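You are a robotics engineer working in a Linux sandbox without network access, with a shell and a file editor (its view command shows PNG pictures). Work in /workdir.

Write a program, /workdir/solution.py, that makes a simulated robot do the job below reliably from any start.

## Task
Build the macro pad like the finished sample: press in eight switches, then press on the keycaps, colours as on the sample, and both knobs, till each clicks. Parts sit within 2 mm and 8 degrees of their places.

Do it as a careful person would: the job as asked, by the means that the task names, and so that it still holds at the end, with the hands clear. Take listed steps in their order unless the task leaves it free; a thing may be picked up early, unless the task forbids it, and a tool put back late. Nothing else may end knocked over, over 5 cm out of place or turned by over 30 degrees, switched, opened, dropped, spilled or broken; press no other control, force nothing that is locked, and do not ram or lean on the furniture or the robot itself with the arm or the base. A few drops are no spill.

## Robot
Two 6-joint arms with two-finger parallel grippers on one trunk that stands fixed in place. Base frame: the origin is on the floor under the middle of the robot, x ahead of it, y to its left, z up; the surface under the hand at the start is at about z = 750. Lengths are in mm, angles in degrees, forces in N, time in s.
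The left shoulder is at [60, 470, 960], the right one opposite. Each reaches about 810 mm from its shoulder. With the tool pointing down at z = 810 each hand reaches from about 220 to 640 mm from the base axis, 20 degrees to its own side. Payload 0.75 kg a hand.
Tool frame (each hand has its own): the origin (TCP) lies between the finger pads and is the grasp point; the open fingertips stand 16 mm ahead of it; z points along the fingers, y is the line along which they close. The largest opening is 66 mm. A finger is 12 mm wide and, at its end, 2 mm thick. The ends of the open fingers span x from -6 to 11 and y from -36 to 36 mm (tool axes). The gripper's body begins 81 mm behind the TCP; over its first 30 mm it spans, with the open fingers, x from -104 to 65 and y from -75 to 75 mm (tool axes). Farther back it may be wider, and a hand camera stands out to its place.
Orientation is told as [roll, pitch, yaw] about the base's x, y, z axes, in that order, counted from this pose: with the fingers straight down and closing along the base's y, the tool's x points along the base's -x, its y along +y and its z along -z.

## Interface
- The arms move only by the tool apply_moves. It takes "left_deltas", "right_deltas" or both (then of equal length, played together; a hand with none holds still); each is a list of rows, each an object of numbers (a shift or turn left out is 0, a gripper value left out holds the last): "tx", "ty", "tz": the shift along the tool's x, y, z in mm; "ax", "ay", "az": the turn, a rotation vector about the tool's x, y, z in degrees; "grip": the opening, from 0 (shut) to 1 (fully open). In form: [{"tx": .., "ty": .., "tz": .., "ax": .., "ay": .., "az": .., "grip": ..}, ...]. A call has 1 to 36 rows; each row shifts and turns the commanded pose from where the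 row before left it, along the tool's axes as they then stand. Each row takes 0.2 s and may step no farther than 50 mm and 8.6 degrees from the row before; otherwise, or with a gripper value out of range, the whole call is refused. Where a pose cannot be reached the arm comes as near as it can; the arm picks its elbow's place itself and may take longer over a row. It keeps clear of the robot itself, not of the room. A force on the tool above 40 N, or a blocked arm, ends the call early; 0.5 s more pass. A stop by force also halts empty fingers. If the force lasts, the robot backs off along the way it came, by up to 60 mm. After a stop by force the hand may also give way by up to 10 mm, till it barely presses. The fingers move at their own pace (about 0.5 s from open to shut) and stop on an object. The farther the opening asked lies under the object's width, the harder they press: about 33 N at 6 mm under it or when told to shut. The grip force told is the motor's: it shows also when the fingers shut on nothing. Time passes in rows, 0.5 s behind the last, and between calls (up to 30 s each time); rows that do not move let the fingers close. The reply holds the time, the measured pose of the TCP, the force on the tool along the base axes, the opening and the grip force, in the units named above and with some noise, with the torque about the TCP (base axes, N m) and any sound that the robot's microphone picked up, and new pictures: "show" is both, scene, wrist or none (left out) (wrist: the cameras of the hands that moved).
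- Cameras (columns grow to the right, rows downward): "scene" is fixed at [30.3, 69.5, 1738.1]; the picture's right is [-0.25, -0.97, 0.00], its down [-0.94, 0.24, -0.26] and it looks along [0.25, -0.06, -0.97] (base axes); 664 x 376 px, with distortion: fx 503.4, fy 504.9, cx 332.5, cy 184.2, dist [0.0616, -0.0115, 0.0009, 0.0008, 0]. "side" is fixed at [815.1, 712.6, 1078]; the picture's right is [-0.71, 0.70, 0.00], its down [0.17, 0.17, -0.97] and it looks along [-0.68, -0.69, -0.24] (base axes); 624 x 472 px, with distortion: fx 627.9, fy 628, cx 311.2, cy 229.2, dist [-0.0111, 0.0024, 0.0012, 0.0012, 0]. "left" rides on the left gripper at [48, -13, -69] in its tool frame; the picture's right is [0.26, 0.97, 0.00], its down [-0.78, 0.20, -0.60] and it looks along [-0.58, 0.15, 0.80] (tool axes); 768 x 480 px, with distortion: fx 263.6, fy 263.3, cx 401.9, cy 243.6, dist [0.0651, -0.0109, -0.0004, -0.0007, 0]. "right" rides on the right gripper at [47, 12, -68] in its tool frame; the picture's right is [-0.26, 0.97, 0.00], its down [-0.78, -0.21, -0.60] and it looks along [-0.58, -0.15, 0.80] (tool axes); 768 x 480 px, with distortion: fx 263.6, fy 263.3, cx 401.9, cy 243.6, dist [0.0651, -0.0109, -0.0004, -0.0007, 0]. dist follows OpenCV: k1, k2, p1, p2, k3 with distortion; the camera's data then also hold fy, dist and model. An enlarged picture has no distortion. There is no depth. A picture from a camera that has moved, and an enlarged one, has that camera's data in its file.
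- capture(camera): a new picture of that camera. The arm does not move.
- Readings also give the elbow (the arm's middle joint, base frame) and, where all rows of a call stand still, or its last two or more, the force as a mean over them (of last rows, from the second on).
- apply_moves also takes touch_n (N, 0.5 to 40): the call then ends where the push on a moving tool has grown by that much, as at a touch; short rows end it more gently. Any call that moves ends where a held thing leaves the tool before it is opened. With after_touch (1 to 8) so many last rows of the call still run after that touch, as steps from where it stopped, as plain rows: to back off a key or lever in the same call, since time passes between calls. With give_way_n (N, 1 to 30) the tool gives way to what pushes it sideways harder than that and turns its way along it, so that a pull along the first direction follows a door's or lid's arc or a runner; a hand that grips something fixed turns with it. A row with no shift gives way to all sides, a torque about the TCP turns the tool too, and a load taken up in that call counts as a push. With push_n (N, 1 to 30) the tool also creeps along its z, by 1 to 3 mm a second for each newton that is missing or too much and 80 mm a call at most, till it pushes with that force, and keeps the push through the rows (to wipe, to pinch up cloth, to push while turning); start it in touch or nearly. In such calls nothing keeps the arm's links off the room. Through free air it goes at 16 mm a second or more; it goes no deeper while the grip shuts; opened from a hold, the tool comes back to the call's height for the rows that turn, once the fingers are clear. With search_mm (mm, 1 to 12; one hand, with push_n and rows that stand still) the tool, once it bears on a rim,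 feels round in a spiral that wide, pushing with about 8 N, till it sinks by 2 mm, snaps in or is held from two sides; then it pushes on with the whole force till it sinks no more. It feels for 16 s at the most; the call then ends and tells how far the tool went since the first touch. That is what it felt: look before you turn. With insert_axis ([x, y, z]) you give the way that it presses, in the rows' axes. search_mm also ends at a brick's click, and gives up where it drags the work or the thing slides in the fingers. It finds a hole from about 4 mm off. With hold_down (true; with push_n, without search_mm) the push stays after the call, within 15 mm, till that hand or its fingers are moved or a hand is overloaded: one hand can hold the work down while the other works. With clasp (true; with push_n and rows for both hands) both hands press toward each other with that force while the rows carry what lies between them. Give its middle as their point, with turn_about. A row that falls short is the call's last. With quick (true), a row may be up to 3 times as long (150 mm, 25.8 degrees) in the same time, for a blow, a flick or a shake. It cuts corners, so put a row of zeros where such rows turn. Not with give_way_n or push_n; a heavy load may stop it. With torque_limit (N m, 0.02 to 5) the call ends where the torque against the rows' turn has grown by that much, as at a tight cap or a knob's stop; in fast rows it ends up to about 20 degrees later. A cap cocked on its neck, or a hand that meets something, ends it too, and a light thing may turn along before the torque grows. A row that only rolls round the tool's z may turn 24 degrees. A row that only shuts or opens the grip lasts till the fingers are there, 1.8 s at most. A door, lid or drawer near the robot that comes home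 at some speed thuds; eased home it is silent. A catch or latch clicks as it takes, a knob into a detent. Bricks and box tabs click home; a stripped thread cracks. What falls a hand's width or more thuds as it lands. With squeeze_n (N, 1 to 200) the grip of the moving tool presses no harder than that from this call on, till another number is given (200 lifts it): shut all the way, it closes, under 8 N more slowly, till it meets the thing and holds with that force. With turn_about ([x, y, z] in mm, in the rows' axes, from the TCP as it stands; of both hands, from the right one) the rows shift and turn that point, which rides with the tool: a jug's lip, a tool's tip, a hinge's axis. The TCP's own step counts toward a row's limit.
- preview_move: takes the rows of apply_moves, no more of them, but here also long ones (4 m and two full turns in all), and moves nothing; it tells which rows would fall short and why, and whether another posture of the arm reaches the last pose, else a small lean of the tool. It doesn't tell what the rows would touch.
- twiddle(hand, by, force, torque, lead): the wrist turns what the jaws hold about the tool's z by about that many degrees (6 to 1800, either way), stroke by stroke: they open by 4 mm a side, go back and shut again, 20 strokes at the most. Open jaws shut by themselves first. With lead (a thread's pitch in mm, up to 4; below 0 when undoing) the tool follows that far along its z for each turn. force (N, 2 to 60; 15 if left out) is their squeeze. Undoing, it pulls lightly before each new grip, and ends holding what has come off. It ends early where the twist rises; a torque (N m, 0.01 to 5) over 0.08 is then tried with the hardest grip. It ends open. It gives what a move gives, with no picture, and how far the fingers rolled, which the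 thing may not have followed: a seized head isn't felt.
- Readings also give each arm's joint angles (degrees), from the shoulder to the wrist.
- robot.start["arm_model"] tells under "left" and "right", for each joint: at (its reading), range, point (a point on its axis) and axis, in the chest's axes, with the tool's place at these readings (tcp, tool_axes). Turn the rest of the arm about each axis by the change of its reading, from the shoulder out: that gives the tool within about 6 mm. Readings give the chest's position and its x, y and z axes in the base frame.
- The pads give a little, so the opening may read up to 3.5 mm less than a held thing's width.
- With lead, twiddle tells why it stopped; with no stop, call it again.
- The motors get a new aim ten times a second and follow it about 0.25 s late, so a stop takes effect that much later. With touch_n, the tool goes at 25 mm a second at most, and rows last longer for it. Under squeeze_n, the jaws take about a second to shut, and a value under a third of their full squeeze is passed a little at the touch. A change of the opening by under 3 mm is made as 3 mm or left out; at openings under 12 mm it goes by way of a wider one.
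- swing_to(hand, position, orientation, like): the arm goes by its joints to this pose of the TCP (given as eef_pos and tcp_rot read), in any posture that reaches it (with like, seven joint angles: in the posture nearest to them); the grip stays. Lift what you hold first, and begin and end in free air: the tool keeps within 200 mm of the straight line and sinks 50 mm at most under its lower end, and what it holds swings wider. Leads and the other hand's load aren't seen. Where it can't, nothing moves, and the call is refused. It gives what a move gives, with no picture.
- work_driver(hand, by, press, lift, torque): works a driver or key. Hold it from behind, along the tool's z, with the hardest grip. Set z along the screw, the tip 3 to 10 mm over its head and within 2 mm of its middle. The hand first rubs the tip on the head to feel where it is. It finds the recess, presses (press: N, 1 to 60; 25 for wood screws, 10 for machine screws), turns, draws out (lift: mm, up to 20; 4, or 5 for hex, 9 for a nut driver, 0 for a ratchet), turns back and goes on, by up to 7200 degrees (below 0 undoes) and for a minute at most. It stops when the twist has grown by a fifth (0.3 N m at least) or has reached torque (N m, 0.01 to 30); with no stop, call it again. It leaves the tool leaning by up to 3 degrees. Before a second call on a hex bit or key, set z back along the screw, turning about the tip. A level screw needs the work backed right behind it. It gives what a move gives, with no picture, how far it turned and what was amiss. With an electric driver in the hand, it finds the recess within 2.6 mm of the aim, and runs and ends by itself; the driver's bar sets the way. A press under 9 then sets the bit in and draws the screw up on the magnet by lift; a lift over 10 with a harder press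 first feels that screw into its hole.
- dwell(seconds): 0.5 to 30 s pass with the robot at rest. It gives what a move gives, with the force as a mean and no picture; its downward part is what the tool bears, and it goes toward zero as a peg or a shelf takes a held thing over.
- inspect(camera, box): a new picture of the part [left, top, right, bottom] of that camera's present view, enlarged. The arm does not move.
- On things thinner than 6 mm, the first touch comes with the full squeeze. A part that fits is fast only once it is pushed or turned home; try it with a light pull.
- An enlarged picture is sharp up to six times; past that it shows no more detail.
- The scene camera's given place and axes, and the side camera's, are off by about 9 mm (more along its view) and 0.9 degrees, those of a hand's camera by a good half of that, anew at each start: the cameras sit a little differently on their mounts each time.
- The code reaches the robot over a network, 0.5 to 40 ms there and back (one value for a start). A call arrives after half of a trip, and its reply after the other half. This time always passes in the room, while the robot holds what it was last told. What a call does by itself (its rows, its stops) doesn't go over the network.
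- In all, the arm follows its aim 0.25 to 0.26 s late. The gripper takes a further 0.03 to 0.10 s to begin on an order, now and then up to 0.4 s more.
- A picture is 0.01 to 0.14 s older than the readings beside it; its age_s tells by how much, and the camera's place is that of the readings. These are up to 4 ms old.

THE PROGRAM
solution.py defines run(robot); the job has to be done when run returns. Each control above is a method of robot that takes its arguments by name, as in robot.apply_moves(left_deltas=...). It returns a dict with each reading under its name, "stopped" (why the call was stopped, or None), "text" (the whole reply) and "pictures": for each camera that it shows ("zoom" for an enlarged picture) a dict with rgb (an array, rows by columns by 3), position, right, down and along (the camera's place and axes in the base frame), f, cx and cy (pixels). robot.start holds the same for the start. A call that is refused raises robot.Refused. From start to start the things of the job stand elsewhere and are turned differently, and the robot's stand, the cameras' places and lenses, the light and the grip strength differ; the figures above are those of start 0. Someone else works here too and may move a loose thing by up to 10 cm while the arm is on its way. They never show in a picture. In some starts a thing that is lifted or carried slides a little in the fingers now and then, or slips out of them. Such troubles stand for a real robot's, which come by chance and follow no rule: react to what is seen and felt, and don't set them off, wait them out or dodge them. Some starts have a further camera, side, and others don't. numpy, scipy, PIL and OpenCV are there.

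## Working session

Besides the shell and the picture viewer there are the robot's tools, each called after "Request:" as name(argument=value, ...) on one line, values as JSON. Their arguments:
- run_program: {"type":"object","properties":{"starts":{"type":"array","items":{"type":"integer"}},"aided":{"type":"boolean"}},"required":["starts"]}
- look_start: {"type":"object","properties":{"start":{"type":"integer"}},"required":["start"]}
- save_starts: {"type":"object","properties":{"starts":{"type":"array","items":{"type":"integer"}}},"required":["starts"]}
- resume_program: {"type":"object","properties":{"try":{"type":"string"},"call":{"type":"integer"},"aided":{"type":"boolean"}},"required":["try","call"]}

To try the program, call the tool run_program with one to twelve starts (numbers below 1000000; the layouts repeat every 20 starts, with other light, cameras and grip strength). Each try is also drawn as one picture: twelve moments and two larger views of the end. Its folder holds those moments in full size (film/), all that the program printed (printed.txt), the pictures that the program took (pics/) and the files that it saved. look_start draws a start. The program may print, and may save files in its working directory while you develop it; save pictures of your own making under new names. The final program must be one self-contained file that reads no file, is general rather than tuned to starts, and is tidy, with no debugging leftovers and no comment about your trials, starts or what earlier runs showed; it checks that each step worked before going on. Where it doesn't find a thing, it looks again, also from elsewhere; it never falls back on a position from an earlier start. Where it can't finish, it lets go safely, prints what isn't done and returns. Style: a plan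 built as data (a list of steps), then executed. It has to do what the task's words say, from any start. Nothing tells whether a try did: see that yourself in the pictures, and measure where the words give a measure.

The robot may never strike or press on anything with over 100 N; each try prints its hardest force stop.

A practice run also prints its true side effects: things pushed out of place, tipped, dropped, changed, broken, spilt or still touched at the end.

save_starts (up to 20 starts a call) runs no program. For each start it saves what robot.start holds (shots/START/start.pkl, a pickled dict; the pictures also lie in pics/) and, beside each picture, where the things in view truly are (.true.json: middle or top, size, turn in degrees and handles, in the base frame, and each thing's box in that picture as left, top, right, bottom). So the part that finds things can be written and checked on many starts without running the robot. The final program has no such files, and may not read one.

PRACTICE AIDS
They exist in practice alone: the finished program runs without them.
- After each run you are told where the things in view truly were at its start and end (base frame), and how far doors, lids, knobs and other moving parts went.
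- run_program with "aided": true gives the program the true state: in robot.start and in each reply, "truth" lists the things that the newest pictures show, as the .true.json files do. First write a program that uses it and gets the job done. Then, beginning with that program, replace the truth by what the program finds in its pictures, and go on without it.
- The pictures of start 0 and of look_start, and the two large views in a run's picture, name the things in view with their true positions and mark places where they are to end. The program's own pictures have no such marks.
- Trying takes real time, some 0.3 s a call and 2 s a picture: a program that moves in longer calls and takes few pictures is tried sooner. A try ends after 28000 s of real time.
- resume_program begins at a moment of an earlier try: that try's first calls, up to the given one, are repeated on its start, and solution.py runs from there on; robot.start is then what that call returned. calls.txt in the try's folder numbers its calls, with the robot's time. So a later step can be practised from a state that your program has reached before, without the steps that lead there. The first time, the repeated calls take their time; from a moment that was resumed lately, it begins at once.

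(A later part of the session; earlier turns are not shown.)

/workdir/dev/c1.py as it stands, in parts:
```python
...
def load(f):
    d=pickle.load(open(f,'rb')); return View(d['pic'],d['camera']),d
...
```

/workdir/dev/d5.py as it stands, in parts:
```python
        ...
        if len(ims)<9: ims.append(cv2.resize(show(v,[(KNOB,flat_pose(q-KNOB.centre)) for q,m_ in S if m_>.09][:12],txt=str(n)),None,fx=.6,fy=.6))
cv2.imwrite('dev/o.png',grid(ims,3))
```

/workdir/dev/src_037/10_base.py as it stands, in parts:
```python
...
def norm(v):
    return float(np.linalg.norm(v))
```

Request:
run_program(starts=[83,84,85,86,87,88,89,91,93,95])

```text
start 83: the program ran to its end; ended at 1059 s after 882 calls; force stops 0; side effects: none; picture: runs/037_start83/film.png
truly, at the start (base frame, mm): macro pad case middle [501.0, 86.0, 765.0], turned -90.0 degrees; key switch middle [335.0, 306.0, 758.0], turned 154.0 degrees; red blank keycap middle [410.0, 102.0, 755.0], turned -34.0 degrees; key switch middle [408.0, 211.0, 758.0], turned 156.0 degrees; white blank keycap middle [338.0, 32.0, 755.0], turned -14.0 degrees; key switch middle [489.0, -8.0, 758.0], turned 93.0 degrees; teal blank keycap middle [338.0, -192.0, 760.0], turned -178.0 degrees; key switch middle [359.0, -131.0, 763.0], turned 68.0 degrees; yellow blank keycap middle [396.0, 262.0, 755.0], turned 142.0 degrees; key switch middle [396.0, 52.0, 758.0], turned 72.0 degrees; teal blank keycap middle [385.0, -238.0, 760.0], turned 55.0 degrees; key switch middle [520.0, 367.0, 758.0], turned 3.0 degrees; yellow blank keycap middle [444.0, -196.0, 755.0], turned 72.0 degrees; key switch middle [354.0, 249.0, 758.0], turned 102.0 degrees; white blank keycap middle [410.0, -32.0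, 755.0], turned 95.0 degrees; key switch middle [658.0, 197.0, 758.0], turned -30.0 degrees
truly, at the end (base frame, mm): macro pad case middle [503.0, 89.0, 765.0], turned -92.0 degrees; key switch middle [531.0, 133.0, 771.0], turned 179.0 degrees; red blank keycap middle [475.0, 77.0, 779.0], turned -1.0 degrees; key switch middle [476.0, 96.0, 771.0], turned 177.0 degrees; white blank keycap middle [476.0, 96.0, 779.0], turned 1.0 degrees; key switch middle [530.0, 95.0, 771.0], turned 88.0 degrees; teal blank keycap middle [530.0, 95.0, 779.0], turned -91.0 degrees; key switch middle [530.0, 114.0, 771.0], turned -2.0 degrees; yellow blank keycap middle [476.0, 115.0, 779.0], turned -179.0 degrees; key switch middle [476.0, 115.0, 771.0], turned 89.0 degrees; teal blank keycap middle [477.0, 134.0, 779.0], turned 89.0 degrees; key switch middle [477.0, 134.0, 771.0], turned -1.0 degrees; yellow blank keycap middle [529.0, 76.0, 779.0], turned 88.0 degrees; key switch middle [475.0, 77.0, 771.0], turned 88.0 degrees; white blank keycap middle [530.0, 114.0, 779.0], turned 89.0 degrees; key switch middle [529.0, 76.0, 771.0], turned -91.0 degrees
press home cap 5: something is in the left hand's way
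The macro pad is built.

start 84: the program ran to its end; ended at 1124 s after 915 calls; force stops 0; side effects: none; picture: runs/037_start84/film.png
truly, at the start (base frame, mm): macro pad case middle [418.0, 154.0, 765.0], turned -86.0 degrees; key switch middle [313.0, 189.0, 758.0], turned 178.0 degrees; red blank keycap middle [243.0, -159.0, 759.0], turned 149.0 degrees; key switch middle [314.0, 55.0, 758.0], turned -101.0 degrees; white blank keycap middle [296.0, -202.0, 755.0], turned 169.0 degrees; key switch middle [474.0, 276.0, 758.0], turned -140.0 degrees; teal blank keycap middle [245.0, -221.0, 755.0], turned -13.0 degrees; key switch middle [500.0, 57.0, 758.0], turned 175.0 degrees; yellow blank keycap middle [259.0, 221.0, 755.0], turned -79.0 degrees; key switch middle [227.0, 430.0, 758.0], turned 32.0 degrees; teal blank keycap middle [373.0, -138.0, 755.0], turned -101.0 degrees; key switch middle [220.0, 113.0, 758.0], turned -151.0 degrees; yellow blank keycap middle [310.0, 145.0, 755.0], turned -24.0 degrees; key switch middle [350.0, 427.0, 758.0], turned -123.0 degrees; white blank keycap middle [356.0, -181.0, 755.0], turned 130.0 degrees; key switch middle [238.0, 184.0, 758.0], turned 19.0 degrees
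truly, at the end (base frame, mm): macro pad case middle [416.0, 157.0, 765.0], turned -86.0 degrees; key switch middle [388.0, 162.0, 771.0], turned -176.0 degrees; red blank keycap middle [440.0, 204.0, 779.0], turned 3.0 degrees; key switch middle [390.0, 143.0, 771.0], turned -86.0 degrees; white blank keycap middle [388.0, 162.0, 779.0], turned -176.0 degrees; key switch middle [387.0, 181.0, 771.0], turned -87.0 degrees; teal blank keycap middle [442.0, 165.0, 779.0], turned 3.0 degrees; key switch middle [442.0, 165.0, 771.0], turned 93.0 degrees; yellow blank keycap middle [443.0, 146.0, 779.0], turned 3.0 degrees; key switch middle [441.0, 184.0, 771.0], turned 94.0 degrees; teal blank keycap middle [386.0, 200.0, 779.0], turned 4.0 degrees; key switch middle [443.0, 146.0, 771.0], turned -87.0 degrees; yellow blank keycap middle [387.0, 181.0, 779.0], turned 3.0 degrees; key switch middle [386.0, 200.0, 771.0], turned -86.0 degrees; white blank keycap middle [441.0, 184.0, 779.0], turned -86.0 degrees; key switch middle [440.0, 204.0, 771.0], turned 94.0 degrees
press home switch 3: the switch isn't where it was seen
press home knob 1: the left hand was stopped in row 6 (left hand): the held thing left the tool; the commanded pose is now the measured one
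The macro pad is built.

start 85: the program ran to its end; ended at 904 s after 782 calls; force stops 0; side effects: none; picture: runs/037_start85/film.png
truly, at the start (base frame, mm): macro pad case middle [445.0, 230.0, 765.0], turned -90.0 degrees; key switch middle [416.0, 572.0, 758.0], turned 148.0 degrees; red blank keycap middle [380.0, 10.0, 760.0], turned -14.0 degrees; key switch middle [516.0, 331.0, 758.0], turned -71.0 degrees; white blank keycap middle [417.0, -45.0, 755.0], turned -10.0 degrees; key switch middle [599.0, 435.0, 758.0], turned 114.0 degrees; teal blank keycap middle [327.0, 245.0, 755.0], turned 1.0 degrees; key switch middle [378.0, 327.0, 758.0], turned -135.0 degrees; yellow blank keycap middle [336.0, 84.0, 760.0], turned 47.0 degrees; key switch middle [555.0, 389.0, 758.0], turned 147.0 degrees; teal blank keycap middle [387.0, -95.0, 755.0], turned -168.0 degrees; key switch middle [359.0, 489.0, 758.0], turned -128.0 degrees; yellow blank keycap middle [267.0, 2.0, 755.0], turned -174.0 degrees; key switch middle [325.0, 309.0, 758.0], turned 24.0 degrees; white blank keycap middle [322.0, 2.0, 760.0], turned -126.0 degrees; key switch middle [543.0, 499.0, 758.0], turned -32.0 degrees
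truly, at the end (base frame, mm): macro pad case middle [442.0, 233.0, 765.0], turned -91.0 degrees; key switch middle [469.0, 239.0, 771.0], turned 178.0 degrees; red blank keycap middle [470.0, 277.0, 779.0], turned -2.0 degrees; key switch middle [415.0, 240.0, 771.0], turned -1.0 degrees; white blank keycap middle [469.0, 258.0, 779.0], turned -1.0 degrees; key switch middle [416.0, 278.0, 771.0], turned 89.0 degrees; teal blank keycap middle [416.0, 278.0, 779.0], turned 89.0 degrees; key switch middle [415.0, 259.0, 771.0], turned -91.0 degrees; yellow blank keycap middle [469.0, 220.0, 779.0], turned 90.0 degrees; key switch middle [415.0, 221.0, 771.0], turned 179.0 degrees; teal blank keycap middle [469.0, 239.0, 779.0], turned -1.0 degrees; key switch middle [469.0, 258.0, 771.0], turned -91.0 degrees; yellow blank keycap middle [415.0, 259.0, 779.0], turned -91.0 degrees; key switch middle [470.0, 277.0, 771.0], turned 89.0 degrees; white blank keycap middle [415.0, 240.0, 779.0], turned -91.0 degrees; key switch middle [469.0, 220.0, 771.0], turned -2.0 degrees
The macro pad is built.

start 86: the program ran to its end; ended at 950 s after 831 calls; force stops 0; side effects: none; picture: runs/037_start86/film.png
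truly, at the start (base frame, mm): macro pad case middle [391.0, 165.0, 765.0], turned -172.0 degrees; key switch middle [321.0, 353.0, 758.0], turned 98.0 degrees; red blank keycap middle [360.0, -19.0, 760.0], turned 34.0 degrees; key switch middle [298.0, 298.0, 758.0], turned -22.0 degrees; white blank keycap middle [360.0, 71.0, 760.0], turned 149.0 degrees; key switch middle [597.0, 379.0, 758.0], turned -141.0 degrees; teal blank keycap middle [423.0, -120.0, 755.0], turned -127.0 degrees; key switch middle [330.0, 455.0, 758.0], turned 61.0 degrees; yellow blank keycap middle [504.0, 216.0, 755.0], turned 122.0 degrees; key switch middle [388.0, 561.0, 758.0], turned 162.0 degrees; teal blank keycap middle [329.0, -148.0, 755.0], turned -61.0 degrees; key switch middle [512.0, 135.0, 758.0], turned -80.0 degrees; yellow blank keycap middle [322.0, -82.0, 760.0], turned 116.0 degrees; key switch middle [482.0, 277.0, 758.0], turned -135.0 degrees; white blank keycap middle [328.0, 254.0, 755.0], turned -175.0 degrees; key switch middle [418.0, 259.0, 758.0], turned -35.0 degrees
truly, at the end (base frame, mm): macro pad case middle [389.0, 167.0, 765.0], turned -173.0 degrees; key switch middle [437.0, 146.0, 771.0], turned 97.0 degrees; red blank keycap middle [437.0, 146.0, 779.0], turned 8.0 degrees; key switch middle [411.0, 197.0, 771.0], turned -83.0 degrees; white blank keycap middle [418.0, 143.0, 779.0], turned -83.0 degrees; key switch middle [392.0, 195.0, 771.0], turned -174.0 degrees; teal blank keycap middle [399.0, 141.0, 779.0], turned -83.0 degrees; key switch middle [418.0, 143.0, 771.0], turned 7.0 degrees; yellow blank keycap middle [411.0, 197.0, 779.0], turned 98.0 degrees; key switch middle [399.0, 141.0, 771.0], turned -174.0 degrees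; teal blank keycap middle [430.0, 199.0, 779.0], turned -83.0 degrees; key switch middle [380.0, 139.0, 771.0], turned -84.0 degrees; yellow blank keycap middle [380.0, 139.0, 779.0], turned -172.0 degrees; key switch middle [373.0, 192.0, 771.0], turned -174.0 degrees; white blank keycap middle [392.0, 195.0, 779.0], turned -173.0 degrees; key switch middle [430.0, 199.0, 771.0], turned -84.0 degrees
The macro pad is built.

start 87: the program ran to its end; ended at 1084 s after 866 calls; force stops 0; side effects: none; picture: runs/037_start87/film.png
truly, at the start (base frame, mm): macro pad case middle [395.0, 30.0, 765.0], turned -90.0 degrees; key switch middle [460.0, 195.0, 758.0], turned 132.0 degrees; red blank keycap middle [328.0, -318.0, 755.0], turned 178.0 degrees; key switch middle [489.0, -21.0, 758.0], turned 149.0 degrees; white blank keycap middle [317.0, -159.0, 760.0], turned 51.0 degrees; key switch middle [291.0, 375.0, 758.0], turned -132.0 degrees; teal blank keycap middle [305.0, 126.0, 755.0], turned -54.0 degrees; key switch middle [421.0, 119.0, 758.0], turned 87.0 degrees; yellow blank keycap middle [373.0, -240.0, 755.0], turned 155.0 degrees; key switch middle [480.0, 19.0, 758.0], turned 132.0 degrees; teal blank keycap middle [380.0, -286.0, 755.0], turned -123.0 degrees; key switch middle [316.0, 40.0, 758.0], turned -31.0 degrees; yellow blank keycap middle [240.0, -309.0, 755.0], turned -105.0 degrees; key switch middle [492.0, 273.0, 758.0], turned 7.0 degrees; white blank keycap middle [240.0, -23.0, 755.0], turned -11.0 degrees; key switch middle [230.0, 59.0, 758.0], turned -45.0 degrees
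truly, at the end (base frame, mm): macro pad case middle [391.0, 33.0, 765.0], turned -91.0 degrees; key switch middle [365.0, 78.0, 771.0], turned 178.0 degrees; red blank keycap middle [419.0, 78.0, 779.0], turned -1.0 degrees; key switch middle [418.0, 39.0, 771.0], turned -91.0 degrees; white blank keycap middle [419.0, 58.0, 779.0], turned 90.0 degrees; key switch middle [365.0, 59.0, 771.0], turned -91.0 degrees; teal blank keycap middle [365.0, 78.0, 779.0], turned 0.0 degrees; key switch middle [364.0, 21.0, 771.0], turned 89.0 degrees; yellow blank keycap middle [365.0, 59.0, 779.0], turned -90.0 degrees; key switch middle [418.0, 20.0, 771.0], turned 178.0 degrees; teal blank keycap middle [418.0, 39.0, 779.0], turned 0.0 degrees; key switch middle [364.0, 40.0, 771.0], turned -1.0 degrees; yellow blank keycap middle [418.0, 20.0, 779.0], turned 179.0 degrees; key switch middle [419.0, 78.0, 771.0], turned 89.0 degrees; white blank keycap middle [364.0, 40.0, 779.0], turned 90.0 degrees; key switch middle [419.0, 58.0, 771.0], turned -91.0 degrees
press home switch 7: something is in the left hand's way
The macro pad is built.

start 88: the program ran to its end; ended at 989 s after 805 calls; force stops 0; side effects: none; picture: runs/037_start88/film.png
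truly, at the start (base frame, mm): macro pad case middle [397.0, 84.0, 765.0], turned -88.0 degrees; key switch middle [307.0, 150.0, 758.0], turned 17.0 degrees; red blank keycap middle [294.0, 67.0, 755.0], turned -83.0 degrees; key switch middle [479.0, 266.0, 758.0], turned 94.0 degrees; white blank keycap middle [255.0, -249.0, 755.0], turned 30.0 degrees; key switch middle [225.0, 356.0, 758.0], turned 178.0 degrees; teal blank keycap middle [237.0, -27.0, 758.0], turned 139.0 degrees; key switch middle [410.0, 364.0, 758.0], turned -103.0 degrees; yellow blank keycap middle [362.0, -202.0, 755.0], turned -97.0 degrees; key switch middle [478.0, 35.0, 758.0], turned 177.0 degrees; teal blank keycap middle [321.0, -241.0, 755.0], turned 50.0 degrees; key switch middle [271.0, 298.0, 758.0], turned 37.0 degrees; yellow blank keycap middle [265.0, -152.0, 760.0], turned -117.0 degrees; key switch middle [248.0, 191.0, 758.0], turned -90.0 degrees; white blank keycap middle [537.0, 165.0, 755.0], turned -26.0 degrees; key switch middle [444.0, 182.0, 758.0], turned 70.0 degrees
truly, at the end (base frame, mm): macro pad case middle [395.0, 88.0, 765.0], turned -89.0 degrees; key switch middle [421.0, 133.0, 771.0], turned 92.0 degrees; red blank keycap middle [369.0, 75.0, 779.0], turned 2.0 degrees; key switch middle [367.0, 132.0, 771.0], turned 91.0 degrees; white blank keycap middle [422.0, 114.0, 779.0], turned -179.0 degrees; key switch middle [422.0, 95.0, 771.0], turned 92.0 degrees; teal blank keycap middle [422.0, 95.0, 779.0], turned -89.0 degrees; key switch middle [369.0, 75.0, 771.0], turned -89.0 degrees; yellow blank keycap middle [368.0, 113.0, 779.0], turned 92.0 degrees; key switch middle [423.0, 76.0, 771.0], turned 91.0 degrees; teal blank keycap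 middle [367.0, 132.0, 779.0], turned -178.0 degrees; key switch middle [368.0, 113.0, 771.0], turned 1.0 degrees; yellow blank keycap middle [423.0, 76.0, 779.0], turned 1.0 degrees; key switch middle [422.0, 114.0, 771.0], turned 1.0 degrees; white blank keycap middle [368.0, 94.0, 779.0], turned -89.0 degrees; key switch middle [368.0, 94.0, 771.0], turned 1.0 degrees
The macro pad is built.

start 89: the program ran to its end; ended at 1031 s after 897 calls; force stops 0; side effects: none; picture: runs/037_start89/film.png
truly, at the start (base frame, mm): macro pad case middle [430.0, 76.0, 765.0], turned 89.0 degrees; key switch middle [521.0, 121.0, 758.0], turned 150.0 degrees; red blank keycap middle [411.0, -245.0, 755.0], turned 178.0 degrees; key switch middle [371.0, -14.0, 758.0], turned 143.0 degrees; white blank keycap middle [363.0, -256.0, 755.0], turned -91.0 degrees; key switch middle [345.0, 140.0, 758.0], turned 118.0 degrees; teal blank keycap middle [306.0, 44.0, 755.0], turned 160.0 degrees; key switch middle [352.0, 43.0, 758.0], turned 118.0 degrees; yellow blank keycap middle [291.0, 117.0, 755.0], turned -5.0 degrees; key switch middle [395.0, 415.0, 758.0], turned -104.0 degrees; teal blank keycap middle [342.0, -217.0, 760.0], turned -11.0 degrees; key switch middle [342.0, 191.0, 758.0], turned 94.0 degrees; yellow blank keycap middle [332.0, 101.0, 755.0], turned 20.0 degrees; key switch middle [667.0, 303.0, 758.0], turned -73.0 degrees; white blank keycap middle [301.0, -4.0, 755.0], turned -1.0 degrees; key switch middle [542.0, 238.0, 758.0], turned 124.0 degrees
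truly, at the end (base frame, mm): macro pad case middle [426.0, 80.0, 765.0], turned 90.0 degrees; key switch middle [399.0, 54.0, 771.0], turned 91.0 degrees; red blank keycap middle [399.0, 35.0, 779.0], turned -91.0 degrees; key switch middle [399.0, 35.0, 771.0], turned 90.0 degrees; white blank keycap middle [399.0, 54.0, 779.0], turned -180.0 degrees; key switch middle [399.0, 73.0, 771.0], turned 180.0 degrees; teal blank keycap middle [453.0, 35.0, 779.0], turned -179.0 degrees; key switch middle [453.0, 54.0, 771.0], turned -180.0 degrees; yellow blank keycap middle [399.0, 92.0, 779.0], turned -90.0 degrees; key switch middle [453.0, 92.0, 771.0], turned 180.0 degrees; teal blank keycap middle [399.0, 73.0, 779.0], turned 180.0 degrees; key switch middle [453.0, 35.0, 771.0], turned 0.0 degrees; yellow blank keycap middle [453.0, 54.0, 779.0], turned 90.0 degrees; key switch middle [399.0, 92.0, 771.0], turned 0.0 degrees; white blank keycap middle [453.0, 73.0, 779.0], turned -90.0 degrees; key switch middle [453.0, 73.0, 771.0], turned 0.0 degrees
press home switch 3: the part sits too deep in the fingers
The macro pad is built.

start 91: the program ran to its end; ended at 1191 s after 983 calls; force stops 0; side effects: none; picture: runs/037_start91/film.png
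truly, at the start (base frame, mm): macro pad case middle [453.0, 10.0, 765.0], turned -83.0 degrees; key switch middle [560.0, 205.0, 758.0], turned -48.0 degrees; red blank keycap middle [293.0, -31.0, 755.0], turned 101.0 degrees; key switch middle [373.0, 86.0, 758.0], turned 144.0 degrees; white blank keycap middle [371.0, 25.0, 755.0], turned 152.0 degrees; key switch middle [362.0, -17.0, 758.0], turned -97.0 degrees; teal blank keycap middle [423.0, -237.0, 755.0], turned 134.0 degrees; key switch middle [537.0, 284.0, 758.0], turned 106.0 degrees; yellow blank keycap middle [290.0, -301.0, 755.0], turned -7.0 degrees; key switch middle [501.0, 204.0, 758.0], turned 166.0 degrees; teal blank keycap middle [278.0, -182.0, 759.0], turned -123.0 degrees; key switch middle [340.0, 365.0, 758.0], turned 147.0 degrees; yellow blank keycap middle [325.0, -241.0, 760.0], turned -78.0 degrees; key switch middle [325.0, 62.0, 758.0], turned 102.0 degrees; white blank keycap middle [286.0, 11.0, 755.0], turned -39.0 degrees; key switch middle [579.0, 112.0, 758.0], turned -54.0 degrees
truly, at the end (base frame, mm): macro pad case middle [449.0, 9.0, 765.0], turned -85.0 degrees; key switch middle [475.0, 18.0, 771.0], turned 5.0 degrees; red blank keycap middle [472.0, 56.0, 779.0], turned 95.0 degrees; key switch middle [421.0, 13.0, 771.0], turned 6.0 degrees; white blank keycap middle [473.0, 37.0, 779.0], turned -175.0 degrees; key switch middle [423.0, -6.0, 771.0], turned 5.0 degrees; teal blank keycap middle [418.0, 51.0, 779.0], turned 4.0 degrees; key switch middle [472.0, 56.0, 771.0], turned -175.0 degrees; yellow blank keycap middle [419.0, 32.0, 779.0], turned -174.0 degrees; key switch middle [473.0, 37.0, 771.0], turned -175.0 degrees; teal blank keycap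 middle [475.0, 18.0, 779.0], turned -85.0 degrees; key switch middle [419.0, 32.0, 771.0], turned -175.0 degrees; yellow blank keycap middle [476.0, -1.0, 779.0], turned -175.0 degrees; key switch middle [418.0, 51.0, 771.0], turned -175.0 degrees; white blank keycap middle [421.0, 13.0, 779.0], turned -174.0 degrees; key switch middle [476.0, -1.0, 771.0], turned -85.0 degrees
press home switch 7: the part doesn't sit in switch 7
press home switch 8: the part sits too deep in the fingers
The macro pad is built.

start 93: the program ran to its end; ended at 861 s after 754 calls; force stops 0; side effects: none; picture: runs/037_start93/film.png
truly, at the start (base frame, mm): macro pad case middle [462.0, 51.0, 765.0], turned -86.0 degrees; key switch middle [379.0, 140.0, 758.0], turned 69.0 degrees; red blank keycap middle [357.0, 14.0, 755.0], turned -11.0 degrees; key switch middle [347.0, 385.0, 758.0], turned 81.0 degrees; white blank keycap middle [339.0, 122.0, 755.0], turned -107.0 degrees; key switch middle [576.0, 193.0, 758.0], turned -117.0 degrees; teal blank keycap middle [334.0, -195.0, 760.0], turned -176.0 degrees; key switch middle [327.0, 333.0, 758.0], turned 179.0 degrees; yellow blank keycap middle [366.0, 54.0, 755.0], turned -104.0 degrees; key switch middle [464.0, 170.0, 758.0], turned 33.0 degrees; teal blank keycap middle [369.0, -122.0, 760.0], turned -71.0 degrees; key switch middle [555.0, 273.0, 758.0], turned -91.0 degrees; yellow blank keycap middle [274.0, 15.0, 755.0], turned 52.0 degrees; key switch middle [417.0, 370.0, 758.0], turned 106.0 degrees; white blank keycap middle [319.0, 35.0, 755.0], turned -154.0 degrees; key switch middle [278.0, 97.0, 758.0], turned 87.0 degrees
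truly, at the end (base frame, mm): macro pad case middle [459.0, 55.0, 765.0], turned -87.0 degrees; key switch middle [432.0, 42.0, 771.0], turned -176.0 degrees; red blank keycap middle [432.0, 42.0, 779.0], turned 3.0 degrees; key switch middle [484.0, 83.0, 771.0], turned 93.0 degrees; white blank keycap middle [484.0, 83.0, 779.0], turned -86.0 degrees; key switch middle [486.0, 45.0, 771.0], turned -177.0 degrees; teal blank keycap middle [485.0, 64.0, 779.0], turned -177.0 degrees; key switch middle [485.0, 64.0, 771.0], turned -178.0 degrees; yellow blank keycap middle [430.0, 80.0, 779.0], turned -86.0 degrees; key switch middle [429.0, 99.0, 771.0], turned 3.0 degrees; teal blank keycap middle [429.0, 99.0, 779.0], turned -176.0 degrees; key switch middle [431.0, 61.0, 771.0], turned -87.0 degrees; yellow blank keycap middle [486.0, 45.0, 779.0], turned 93.0 degrees; key switch middle [483.0, 102.0, 771.0], turned -176.0 degrees; white blank keycap middle [431.0, 61.0, 779.0], turned 94.0 degrees; key switch middle [430.0, 80.0, 771.0], turned 4.0 degrees
The macro pad is built.

start 95: the program ran to its end; ended at 1210 s after 1009 calls; force stops 0; side effects: none; picture: runs/037_start95/film.png
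truly, at the start (base frame, mm): macro pad case middle [516.0, 142.0, 765.0], turned -99.0 degrees; key switch middle [545.0, 322.0, 758.0], turned -177.0 degrees; red blank keycap middle [430.0, 48.0, 755.0], turned 99.0 degrees; key switch middle [699.0, 213.0, 758.0], turned 159.0 degrees; white blank keycap middle [414.0, 126.0, 755.0], turned 70.0 degrees; key switch middle [363.0, 125.0, 758.0], turned 23.0 degrees; teal blank keycap middle [381.0, 70.0, 755.0], turned -98.0 degrees; key switch middle [384.0, 290.0, 758.0], turned 30.0 degrees; yellow blank keycap middle [467.0, -189.0, 755.0], turned 30.0 degrees; key switch middle [480.0, 461.0, 758.0], turned -120.0 degrees; teal blank keycap middle [415.0, -204.0, 755.0], turned -122.0 degrees; key switch middle [337.0, 163.0, 758.0], turned 18.0 degrees; yellow blank keycap middle [374.0, -133.0, 760.0], turned 167.0 degrees; key switch middle [343.0, 299.0, 758.0], turned -111.0 degrees; white blank keycap middle [352.0, 205.0, 755.0], turned -88.0 degrees; key switch middle [650.0, 312.0, 758.0], turned -18.0 degrees
truly, at the end (base frame, mm): macro pad case middle [513.0, 145.0, 765.0], turned -99.0 degrees; key switch middle [494.0, 194.0, 771.0], turned 171.0 degrees; red blank keycap middle [547.0, 185.0, 779.0], turned -9.0 degrees; key switch middle [538.0, 129.0, 771.0], turned -99.0 degrees; white blank keycap middle [488.0, 156.0, 779.0], turned 82.0 degrees; key switch middle [488.0, 156.0, 771.0], turned 81.0 degrees; teal blank keycap middle [494.0, 194.0, 779.0], turned -98.0 degrees; key switch middle [485.0, 137.0, 771.0], turned 81.0 degrees; yellow blank keycap middle [491.0, 175.0, 779.0], turned -98.0 degrees; key switch middle [491.0, 175.0, 771.0], turned -99.0 degrees; teal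 blank keycap middle [541.0, 148.0, 779.0], turned -9.0 degrees; key switch middle [544.0, 167.0, 771.0], turned 81.0 degrees; yellow blank keycap middle [538.0, 129.0, 779.0], turned -10.0 degrees; key switch middle [547.0, 185.0, 771.0], turned -98.0 degrees; white blank keycap middle [544.0, 167.0, 779.0], turned -8.0 degrees; key switch middle [541.0, 148.0, 771.0], turned -98.0 degrees
press home switch 8: the part doesn't sit in switch 8
press home switch 8: the part doesn't sit in switch 8
The macro pad is built.
```

```bash
cd /workdir; ls runs/037_start83 runs/037_start83/film; ls runs/037_start83/pics | wc -l; ls runs/037_start83/pics | tail -8; head -c 1500 runs/037_start83/calls.txt; for d in runs/037_*; do echo $d $(grep -c -i snap $d/calls.txt); done
```

```text
runs/037_start83:
calls.txt
film
film.png
pics
printed.txt
solution.py

runs/037_start83/film:
00_0s.png
01_38s.png
02_82s.png
03_122s.png
04_168s.png
05_264s.png
06_366s.png
07_561s.png
08_657s.png
09_773s.png
10_952s.png
11_1059s.png
502
924_zoom.json
924_zoom.png
936_zoom.json
936_zoom.png
938_zoom.json
938_zoom.png
940_zoom.json
940_zoom.png
1 0.8 s swing_to
2 3.5 s apply_moves
3 4.2 s swing_to
4 6.2 s apply_moves
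5 6.2 s inspect
6 6.4 s inspect
7 6.7 s inspect
8 8.5 s apply_moves
9 8.5 s inspect
10 8.8 s inspect
11 9.1 s inspect
12 10.1 s swing_to
13 12.0 s apply_moves
14 12.1 s inspect
15 14.3 s apply_moves
16 14.3 s inspect
17 15.2 s swing_to
18 17.1 s apply_moves
19 17.1 s inspect
20 19.4 s apply_moves
21 19.4 s inspect
22 21.8 s apply_moves
23 21.8 s inspect
24 25.4 s apply_moves
25 25.4 s inspect
26 27.7 s apply_moves
27 27.7 s inspect
28 29.8 s apply_moves
29 29.8 s inspect
30 32.0 s apply_moves
31 32.0 s inspect
32 34.4 s apply_moves
33 34.4 s inspect
34 34.6 s inspect
35 38.0 s apply_moves
36 41.1 s apply_moves
37 41.1 s inspect
38 41.4 s inspect
39 41.7 s inspect
40 43.9 s apply_moves
41 43.9 s inspect
42 45.9 s apply_moves
43 45.9 s inspect
44 48.0 s apply_moves
45 48.0 s inspect
46 48.9 s swing_to
47 51.0 s apply_moves
48 51.0 s inspect
49 53.7 s apply_moves
50 53.8 s inspect
51 53.9 s inspect
52 54.7 s swing_to
53 56.9 s apply_moves
54 56.9 s inspect
55 59.0 s apply_moves
56 59.0 s inspect
57 61.0 s apply_moves
58 61.1 s inspect
59 63.8 s apply_moves
60 63.8 s inspect
61 63.9 s inspect
62 64.3 s inspect
63 65.1 s inspect
64 65.8 s inspect
65 66.4 s inspect
66 67.1 s inspect
67 68.1 s inspect
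68 70.5 s apply_moves
69 70.5 s inspect
70 70.6 s inspect
71 71.0 s inspect
72 71.4 s inspect
73 71.8 s inspect
74 72.8 s inspect
75 73.7 s inspect
76 76.2 s apply_moves
77 76.2 s inspect
78 76.2 s inspect
79 76.runs/037_start83 0
runs/037_start84 0
runs/037_start85 0
runs/037_start86 0
runs/037_start87 0
runs/037_start88 0
runs/037_start89 0
runs/037_start91 0
runs/037_start93 0
runs/037_start95 0
```

View /workdir/runs/037_start84/film.png

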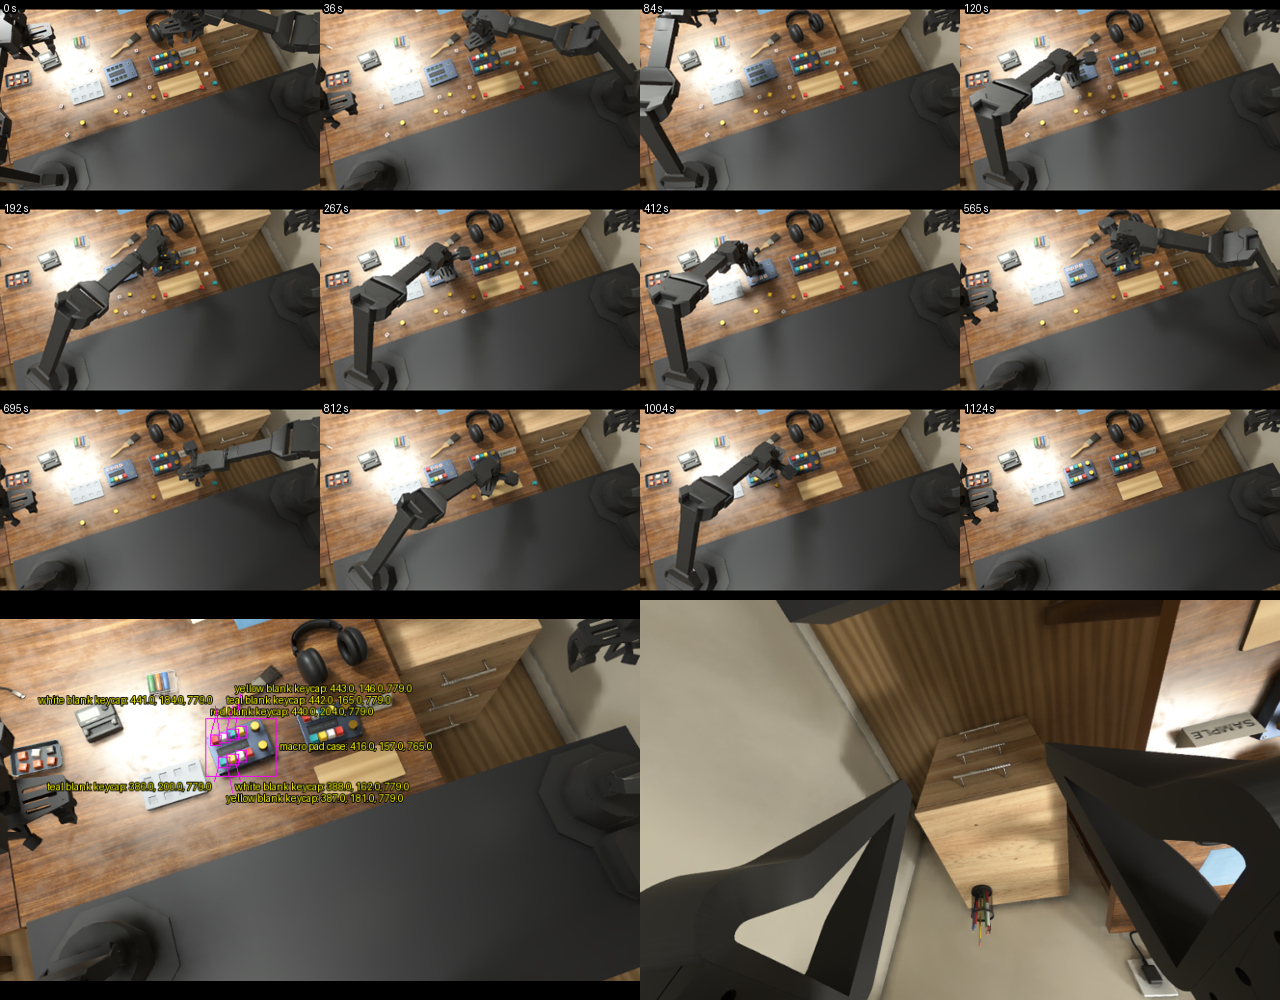

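```bash
cd /workdir; cat > dev/fin.py <<'EOF'
import sys,glob,re,os,json
import numpy as np, cv2
pre=sys.argv[1]
rows=[]
for d in sorted(glob.glob(f'runs/{pre}_*')):
    pics=sorted(glob.glob(d+'/pics/*_zoom.png'),key=lambda p:int(os.path.basename(p).split('_')[0]))
    last=cv2.imread(pics[-1])
    # the sample's colours are read after the second finger picture
    fing=[i for i,p in enumerate(pics) if json.load(open(p[:-3]+'json')).get('box',None)==[274,130,530,290]]
    print(d,len(pics),fing, list(json.load(open(pics[0][:-3]+'json')).keys()) if not rows else '')
    rows.append((d,pics,last))
EOF
python3 dev/fin.py 037; cat runs/037_start83/pics/940_zoom.json
```

```text
runs/037_start83 247 [] ['position', 'right', 'down', 'along', 'f', 'cx', 'cy', 'age_s']
runs/037_start84 265 [] 
runs/037_start85 230 [] 
runs/037_start86 244 [] 
runs/037_start87 238 [] 
runs/037_start88 230 [] 
runs/037_start89 317 [] 
runs/037_start91 286 [] 
runs/037_start93 225 [] 
runs/037_start95 350 [] 
{"position": [472.7, 145.5, 956.7], "right": [0.92, 0.3896, 0.042], "down": [0.2653, -0.6981, 0.665], "along": [0.2884, -0.6007, -0.7457], "f": 379.0, "cx": 362.2, "cy": 335.2, "age_s": 0.041}
```

```bash
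cd /workdir; cat > dev/fin.py <<'EOF'
import sys,glob,re,os,json
import numpy as np, cv2
pre=sys.argv[1]
tiles=[]
for d in sorted(glob.glob(f'runs/{pre}_*')):
    pics=sorted(glob.glob(d+'/pics/*_zoom.png'),key=lambda p:int(os.path.basename(p).split('_')[0]))
    last=cv2.resize(cv2.imread(pics[-2]),(400,250),interpolation=cv2.INTER_AREA)
    end=cv2.imread(sorted(glob.glob(d+'/film/*'))[-1])
    h,w=end.shape[:2]
    crop=end[int(.12*h):int(.72*h),int(.22*w):int(.70*w)]
    crop=cv2.resize(crop,(360,250),interpolation=cv2.INTER_CUBIC)
    t=np.hstack([last,crop]); cv2.putText(t,d[9:],(4,16),0,0.6,(0,255,255),2)
    tiles.append(t)
while len(tiles)%2: tiles.append(tiles[0]*0)
cv2.imwrite('dev/o.png',np.vstack([np.hstack(tiles[i:i+2]) for i in range(0,len(tiles),2)]))
EOF
python3 dev/fin.py 037
```

```text
(no output)
```

View /workdir/dev/o.png

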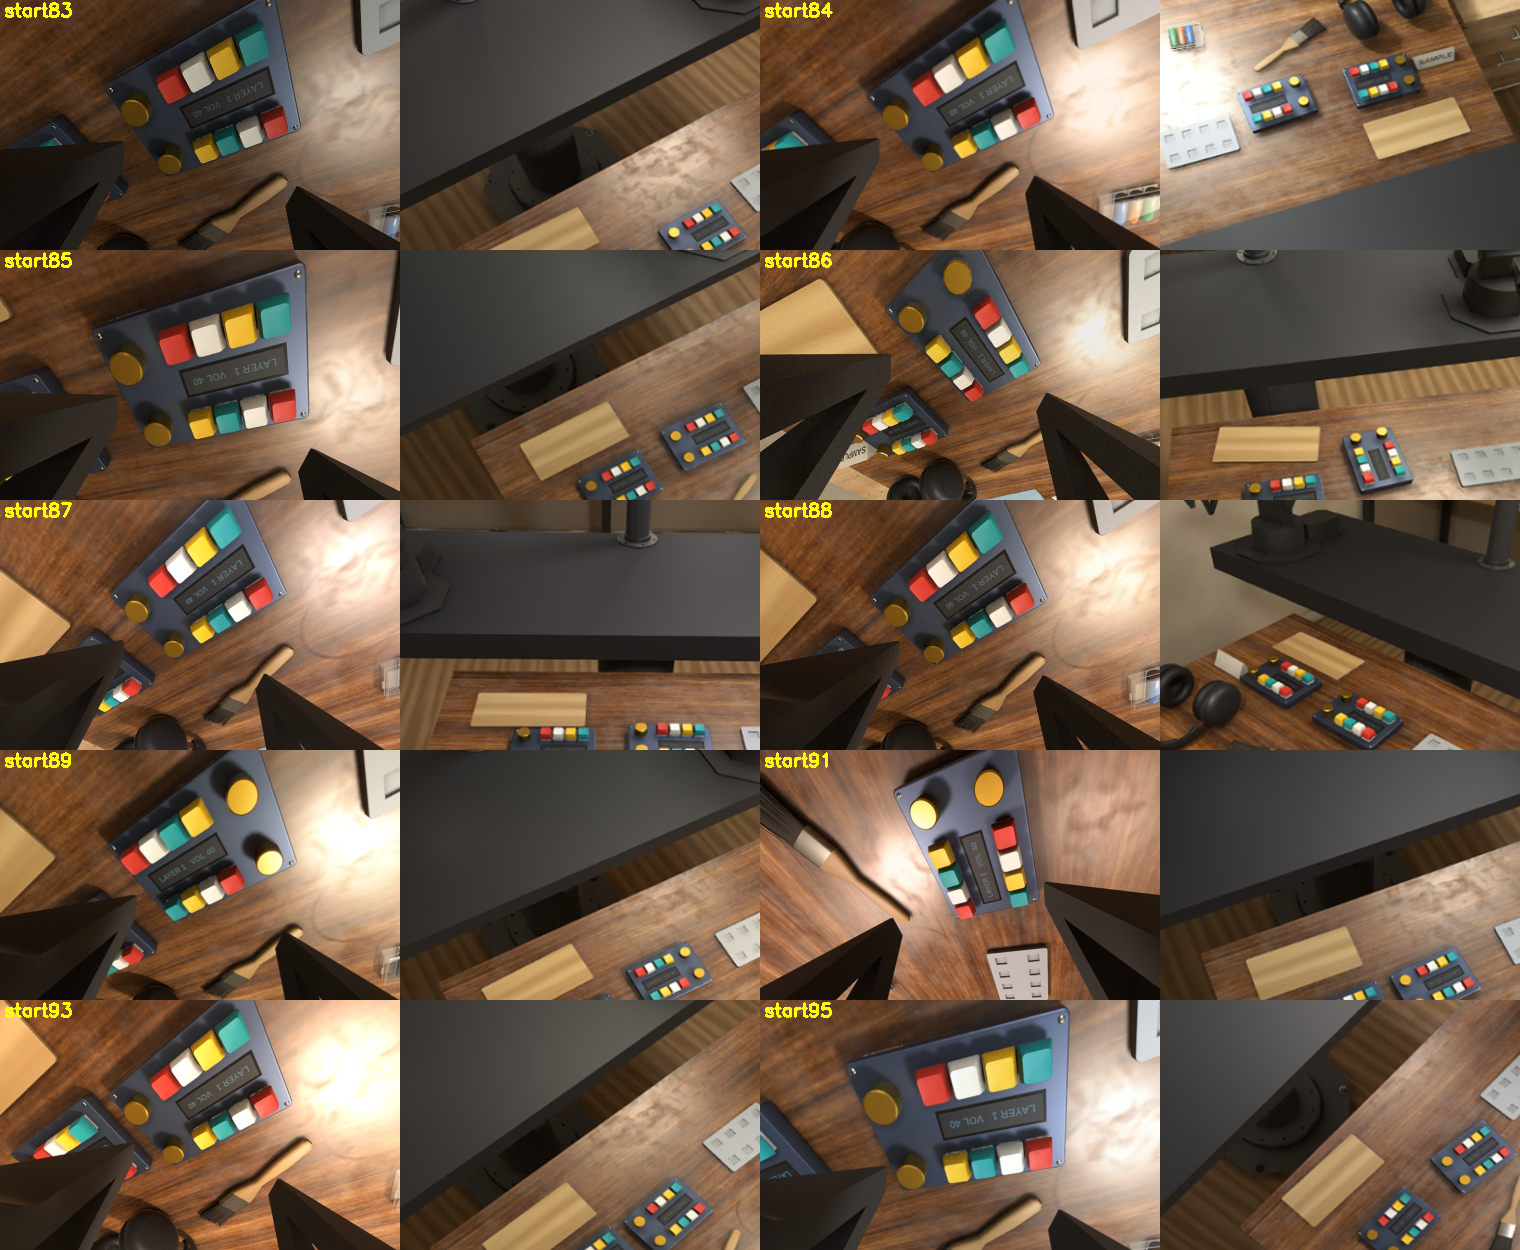

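```bash
cd /workdir; cat > dev/meas.py <<'EOF'
import numpy as np
D={83:((503,89,-92),"531,133,179 476,96,177 530,95,88 530,114,-2 476,115,89 477,134,-1 475,77,88 529,76,-91 475,77,-1 476,96,1 530,95,-91 476,115,-179 477,134,89 529,76,88 530,114,89"),
84:((416,157,-86),"388,162,-176 440,204,3 390,143,-86 388,162,-176 387,181,-87 442,165,3 442,165,93 443,146,3 441,184,94 386,200,4 443,146,-87 387,181,3 386,200,-86 441,184,-86 440,204,94"),
85:((442,233,-91),"469,239,178 470,277,-2 415,240,-1 469,258,-1 416,278,89 416,278,89 415,259,-91 469,220,90 415,221,179 469,239,-1 469,258,-91 415,259,-91 470,277,89 415,240,-91 469,220,-2"),
86:((389,167,-173),"437,146,97 437,146,8 411,197,-83 418,143,-83 392,195,-174 399,141,-83 418,143,7 411,197,98 399,141,-174 430,199,-83 380,139,-84 380,139,-172 373,192,-174 392,195,-173 430,199,-84"),
87:((391,33,-91),"365,78,178 419,78,-1 418,39,-91 419,58,90 365,59,-91 365,78,0 364,21,89 365,59,-90 418,20,178 418,39,0 364,40,-1 418,20,179 419,78,89 364,40,90 419,58,-91"),
88:((395,88,-89),"421,133,92 369,75,2 367,132,91 422,114,-179 422,95,92 422,95,-89 369,75,-89 368,113,92 423,76,91 367,132,-178 368,113,1 423,76,1 422,114,1 368,94,-89 368,94,1"),
89:((426,80,90),"399,54,91 399,35,-91 399,35,90 399,54,-180 399,73,180 453,35,-179 453,54,-180 399,92,-90 453,92,180 399,73,180 453,35,0 453,54,90 399,92,0 453,73,-90 453,73,0"),
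91:((449,9,-85),"475,18,5 472,56,95 421,13,6 473,37,-175 423,-6,5 418,51,4 472,56,-175 419,32,-174 473,37,-175 475,18,-85 419,32,-175 476,-1,-175 418,51,-175 421,13,-174 476,-1,-85"),
93:((459,55,-87),"432,42,-176 432,42,3 484,83,93 484,83,-86 486,45,-177 485,64,-177 485,64,-178 430,80,-86 429,99,3 429,99,-176 431,61,-87 486,45,93 483,102,-176 431,61,94 430,80,4"),
95:((513,145,-99),"494,194,171 547,185,-9 538,129,-99 488,156,82 488,156,81 494,194,-98 485,137,81 491,175,-98 491,175,-99 541,148,-9 544,167,81 538,129,-10 547,185,-98 544,167,-8 541,148,-98")}
K=np.array([[-45+19.05*i,y] for y in(-27,27) for i in range(4)])
for s,((x,y,a),t) in D.items():
    P=np.array([[float(v) for v in w.split(',')] for w in t.split()]); r=np.radians(a)
    W=K@np.array([[np.cos(r),np.sin(r)],[-np.sin(r),np.cos(r)]])+[x,y]
    print(s,'worst offset %.1f mm'%np.linalg.norm(P[:,None,:2]-W,axis=2).min(1).max(),'worst turn %.0f deg'%abs((P[:,2]-a+45)%90-45).max())
EOF
python3 dev/meas.py
python3 - <<'EOF'
import re
for s in (83,87):
    L=[l.split() for l in open(f'/workdir/runs/037_start{s}/calls.txt')]
    run=0
    for i,l in enumerate(L):
        if l[3]=='swing_to' and float(l[1])>120: print(s,l[0],l[1],end=' | ')
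    print()
EOF
```

```text
83 worst offset 1.3 mm worst turn 3 deg
84 worst offset 1.1 mm worst turn 1 deg
85 worst offset 0.7 mm worst turn 1 deg
86 worst offset 0.7 mm worst turn 1 deg
87 worst offset 0.7 mm worst turn 1 deg
88 worst offset 0.9 mm worst turn 1 deg
89 worst offset 0.2 mm worst turn 1 deg
91 worst offset 1.0 mm worst turn 1 deg
93 worst offset 0.9 mm worst turn 1 deg
95 worst offset 0.7 mm worst turn 1 deg
83 270 272.2 | 83 312 329.5 | 83 314 334.5 | 83 457 510.1 | 83 459 515.3 | 83 495 555.7 | 83 569 657.7 | 83 576 661.6 | 83 661 767.0 | 83 689 807.5 | 83 711 840.6 | 83 744 894.3 | 
87 150 147.6 | 87 344 387.3 | 87 358 405.6 | 87 360 408.2 | 87 370 414.1 | 87 425 489.3 | 87 455 525.7 | 87 466 537.8 | 87 497 581.2 | 87 516 608.9 | 87 603 717.6 | 87 638 772.7 | 87 689 849.6 | 87 733 908.7 | 87 735 914.9 | 87 780 968.6 | 87 795 989.6 | 
```

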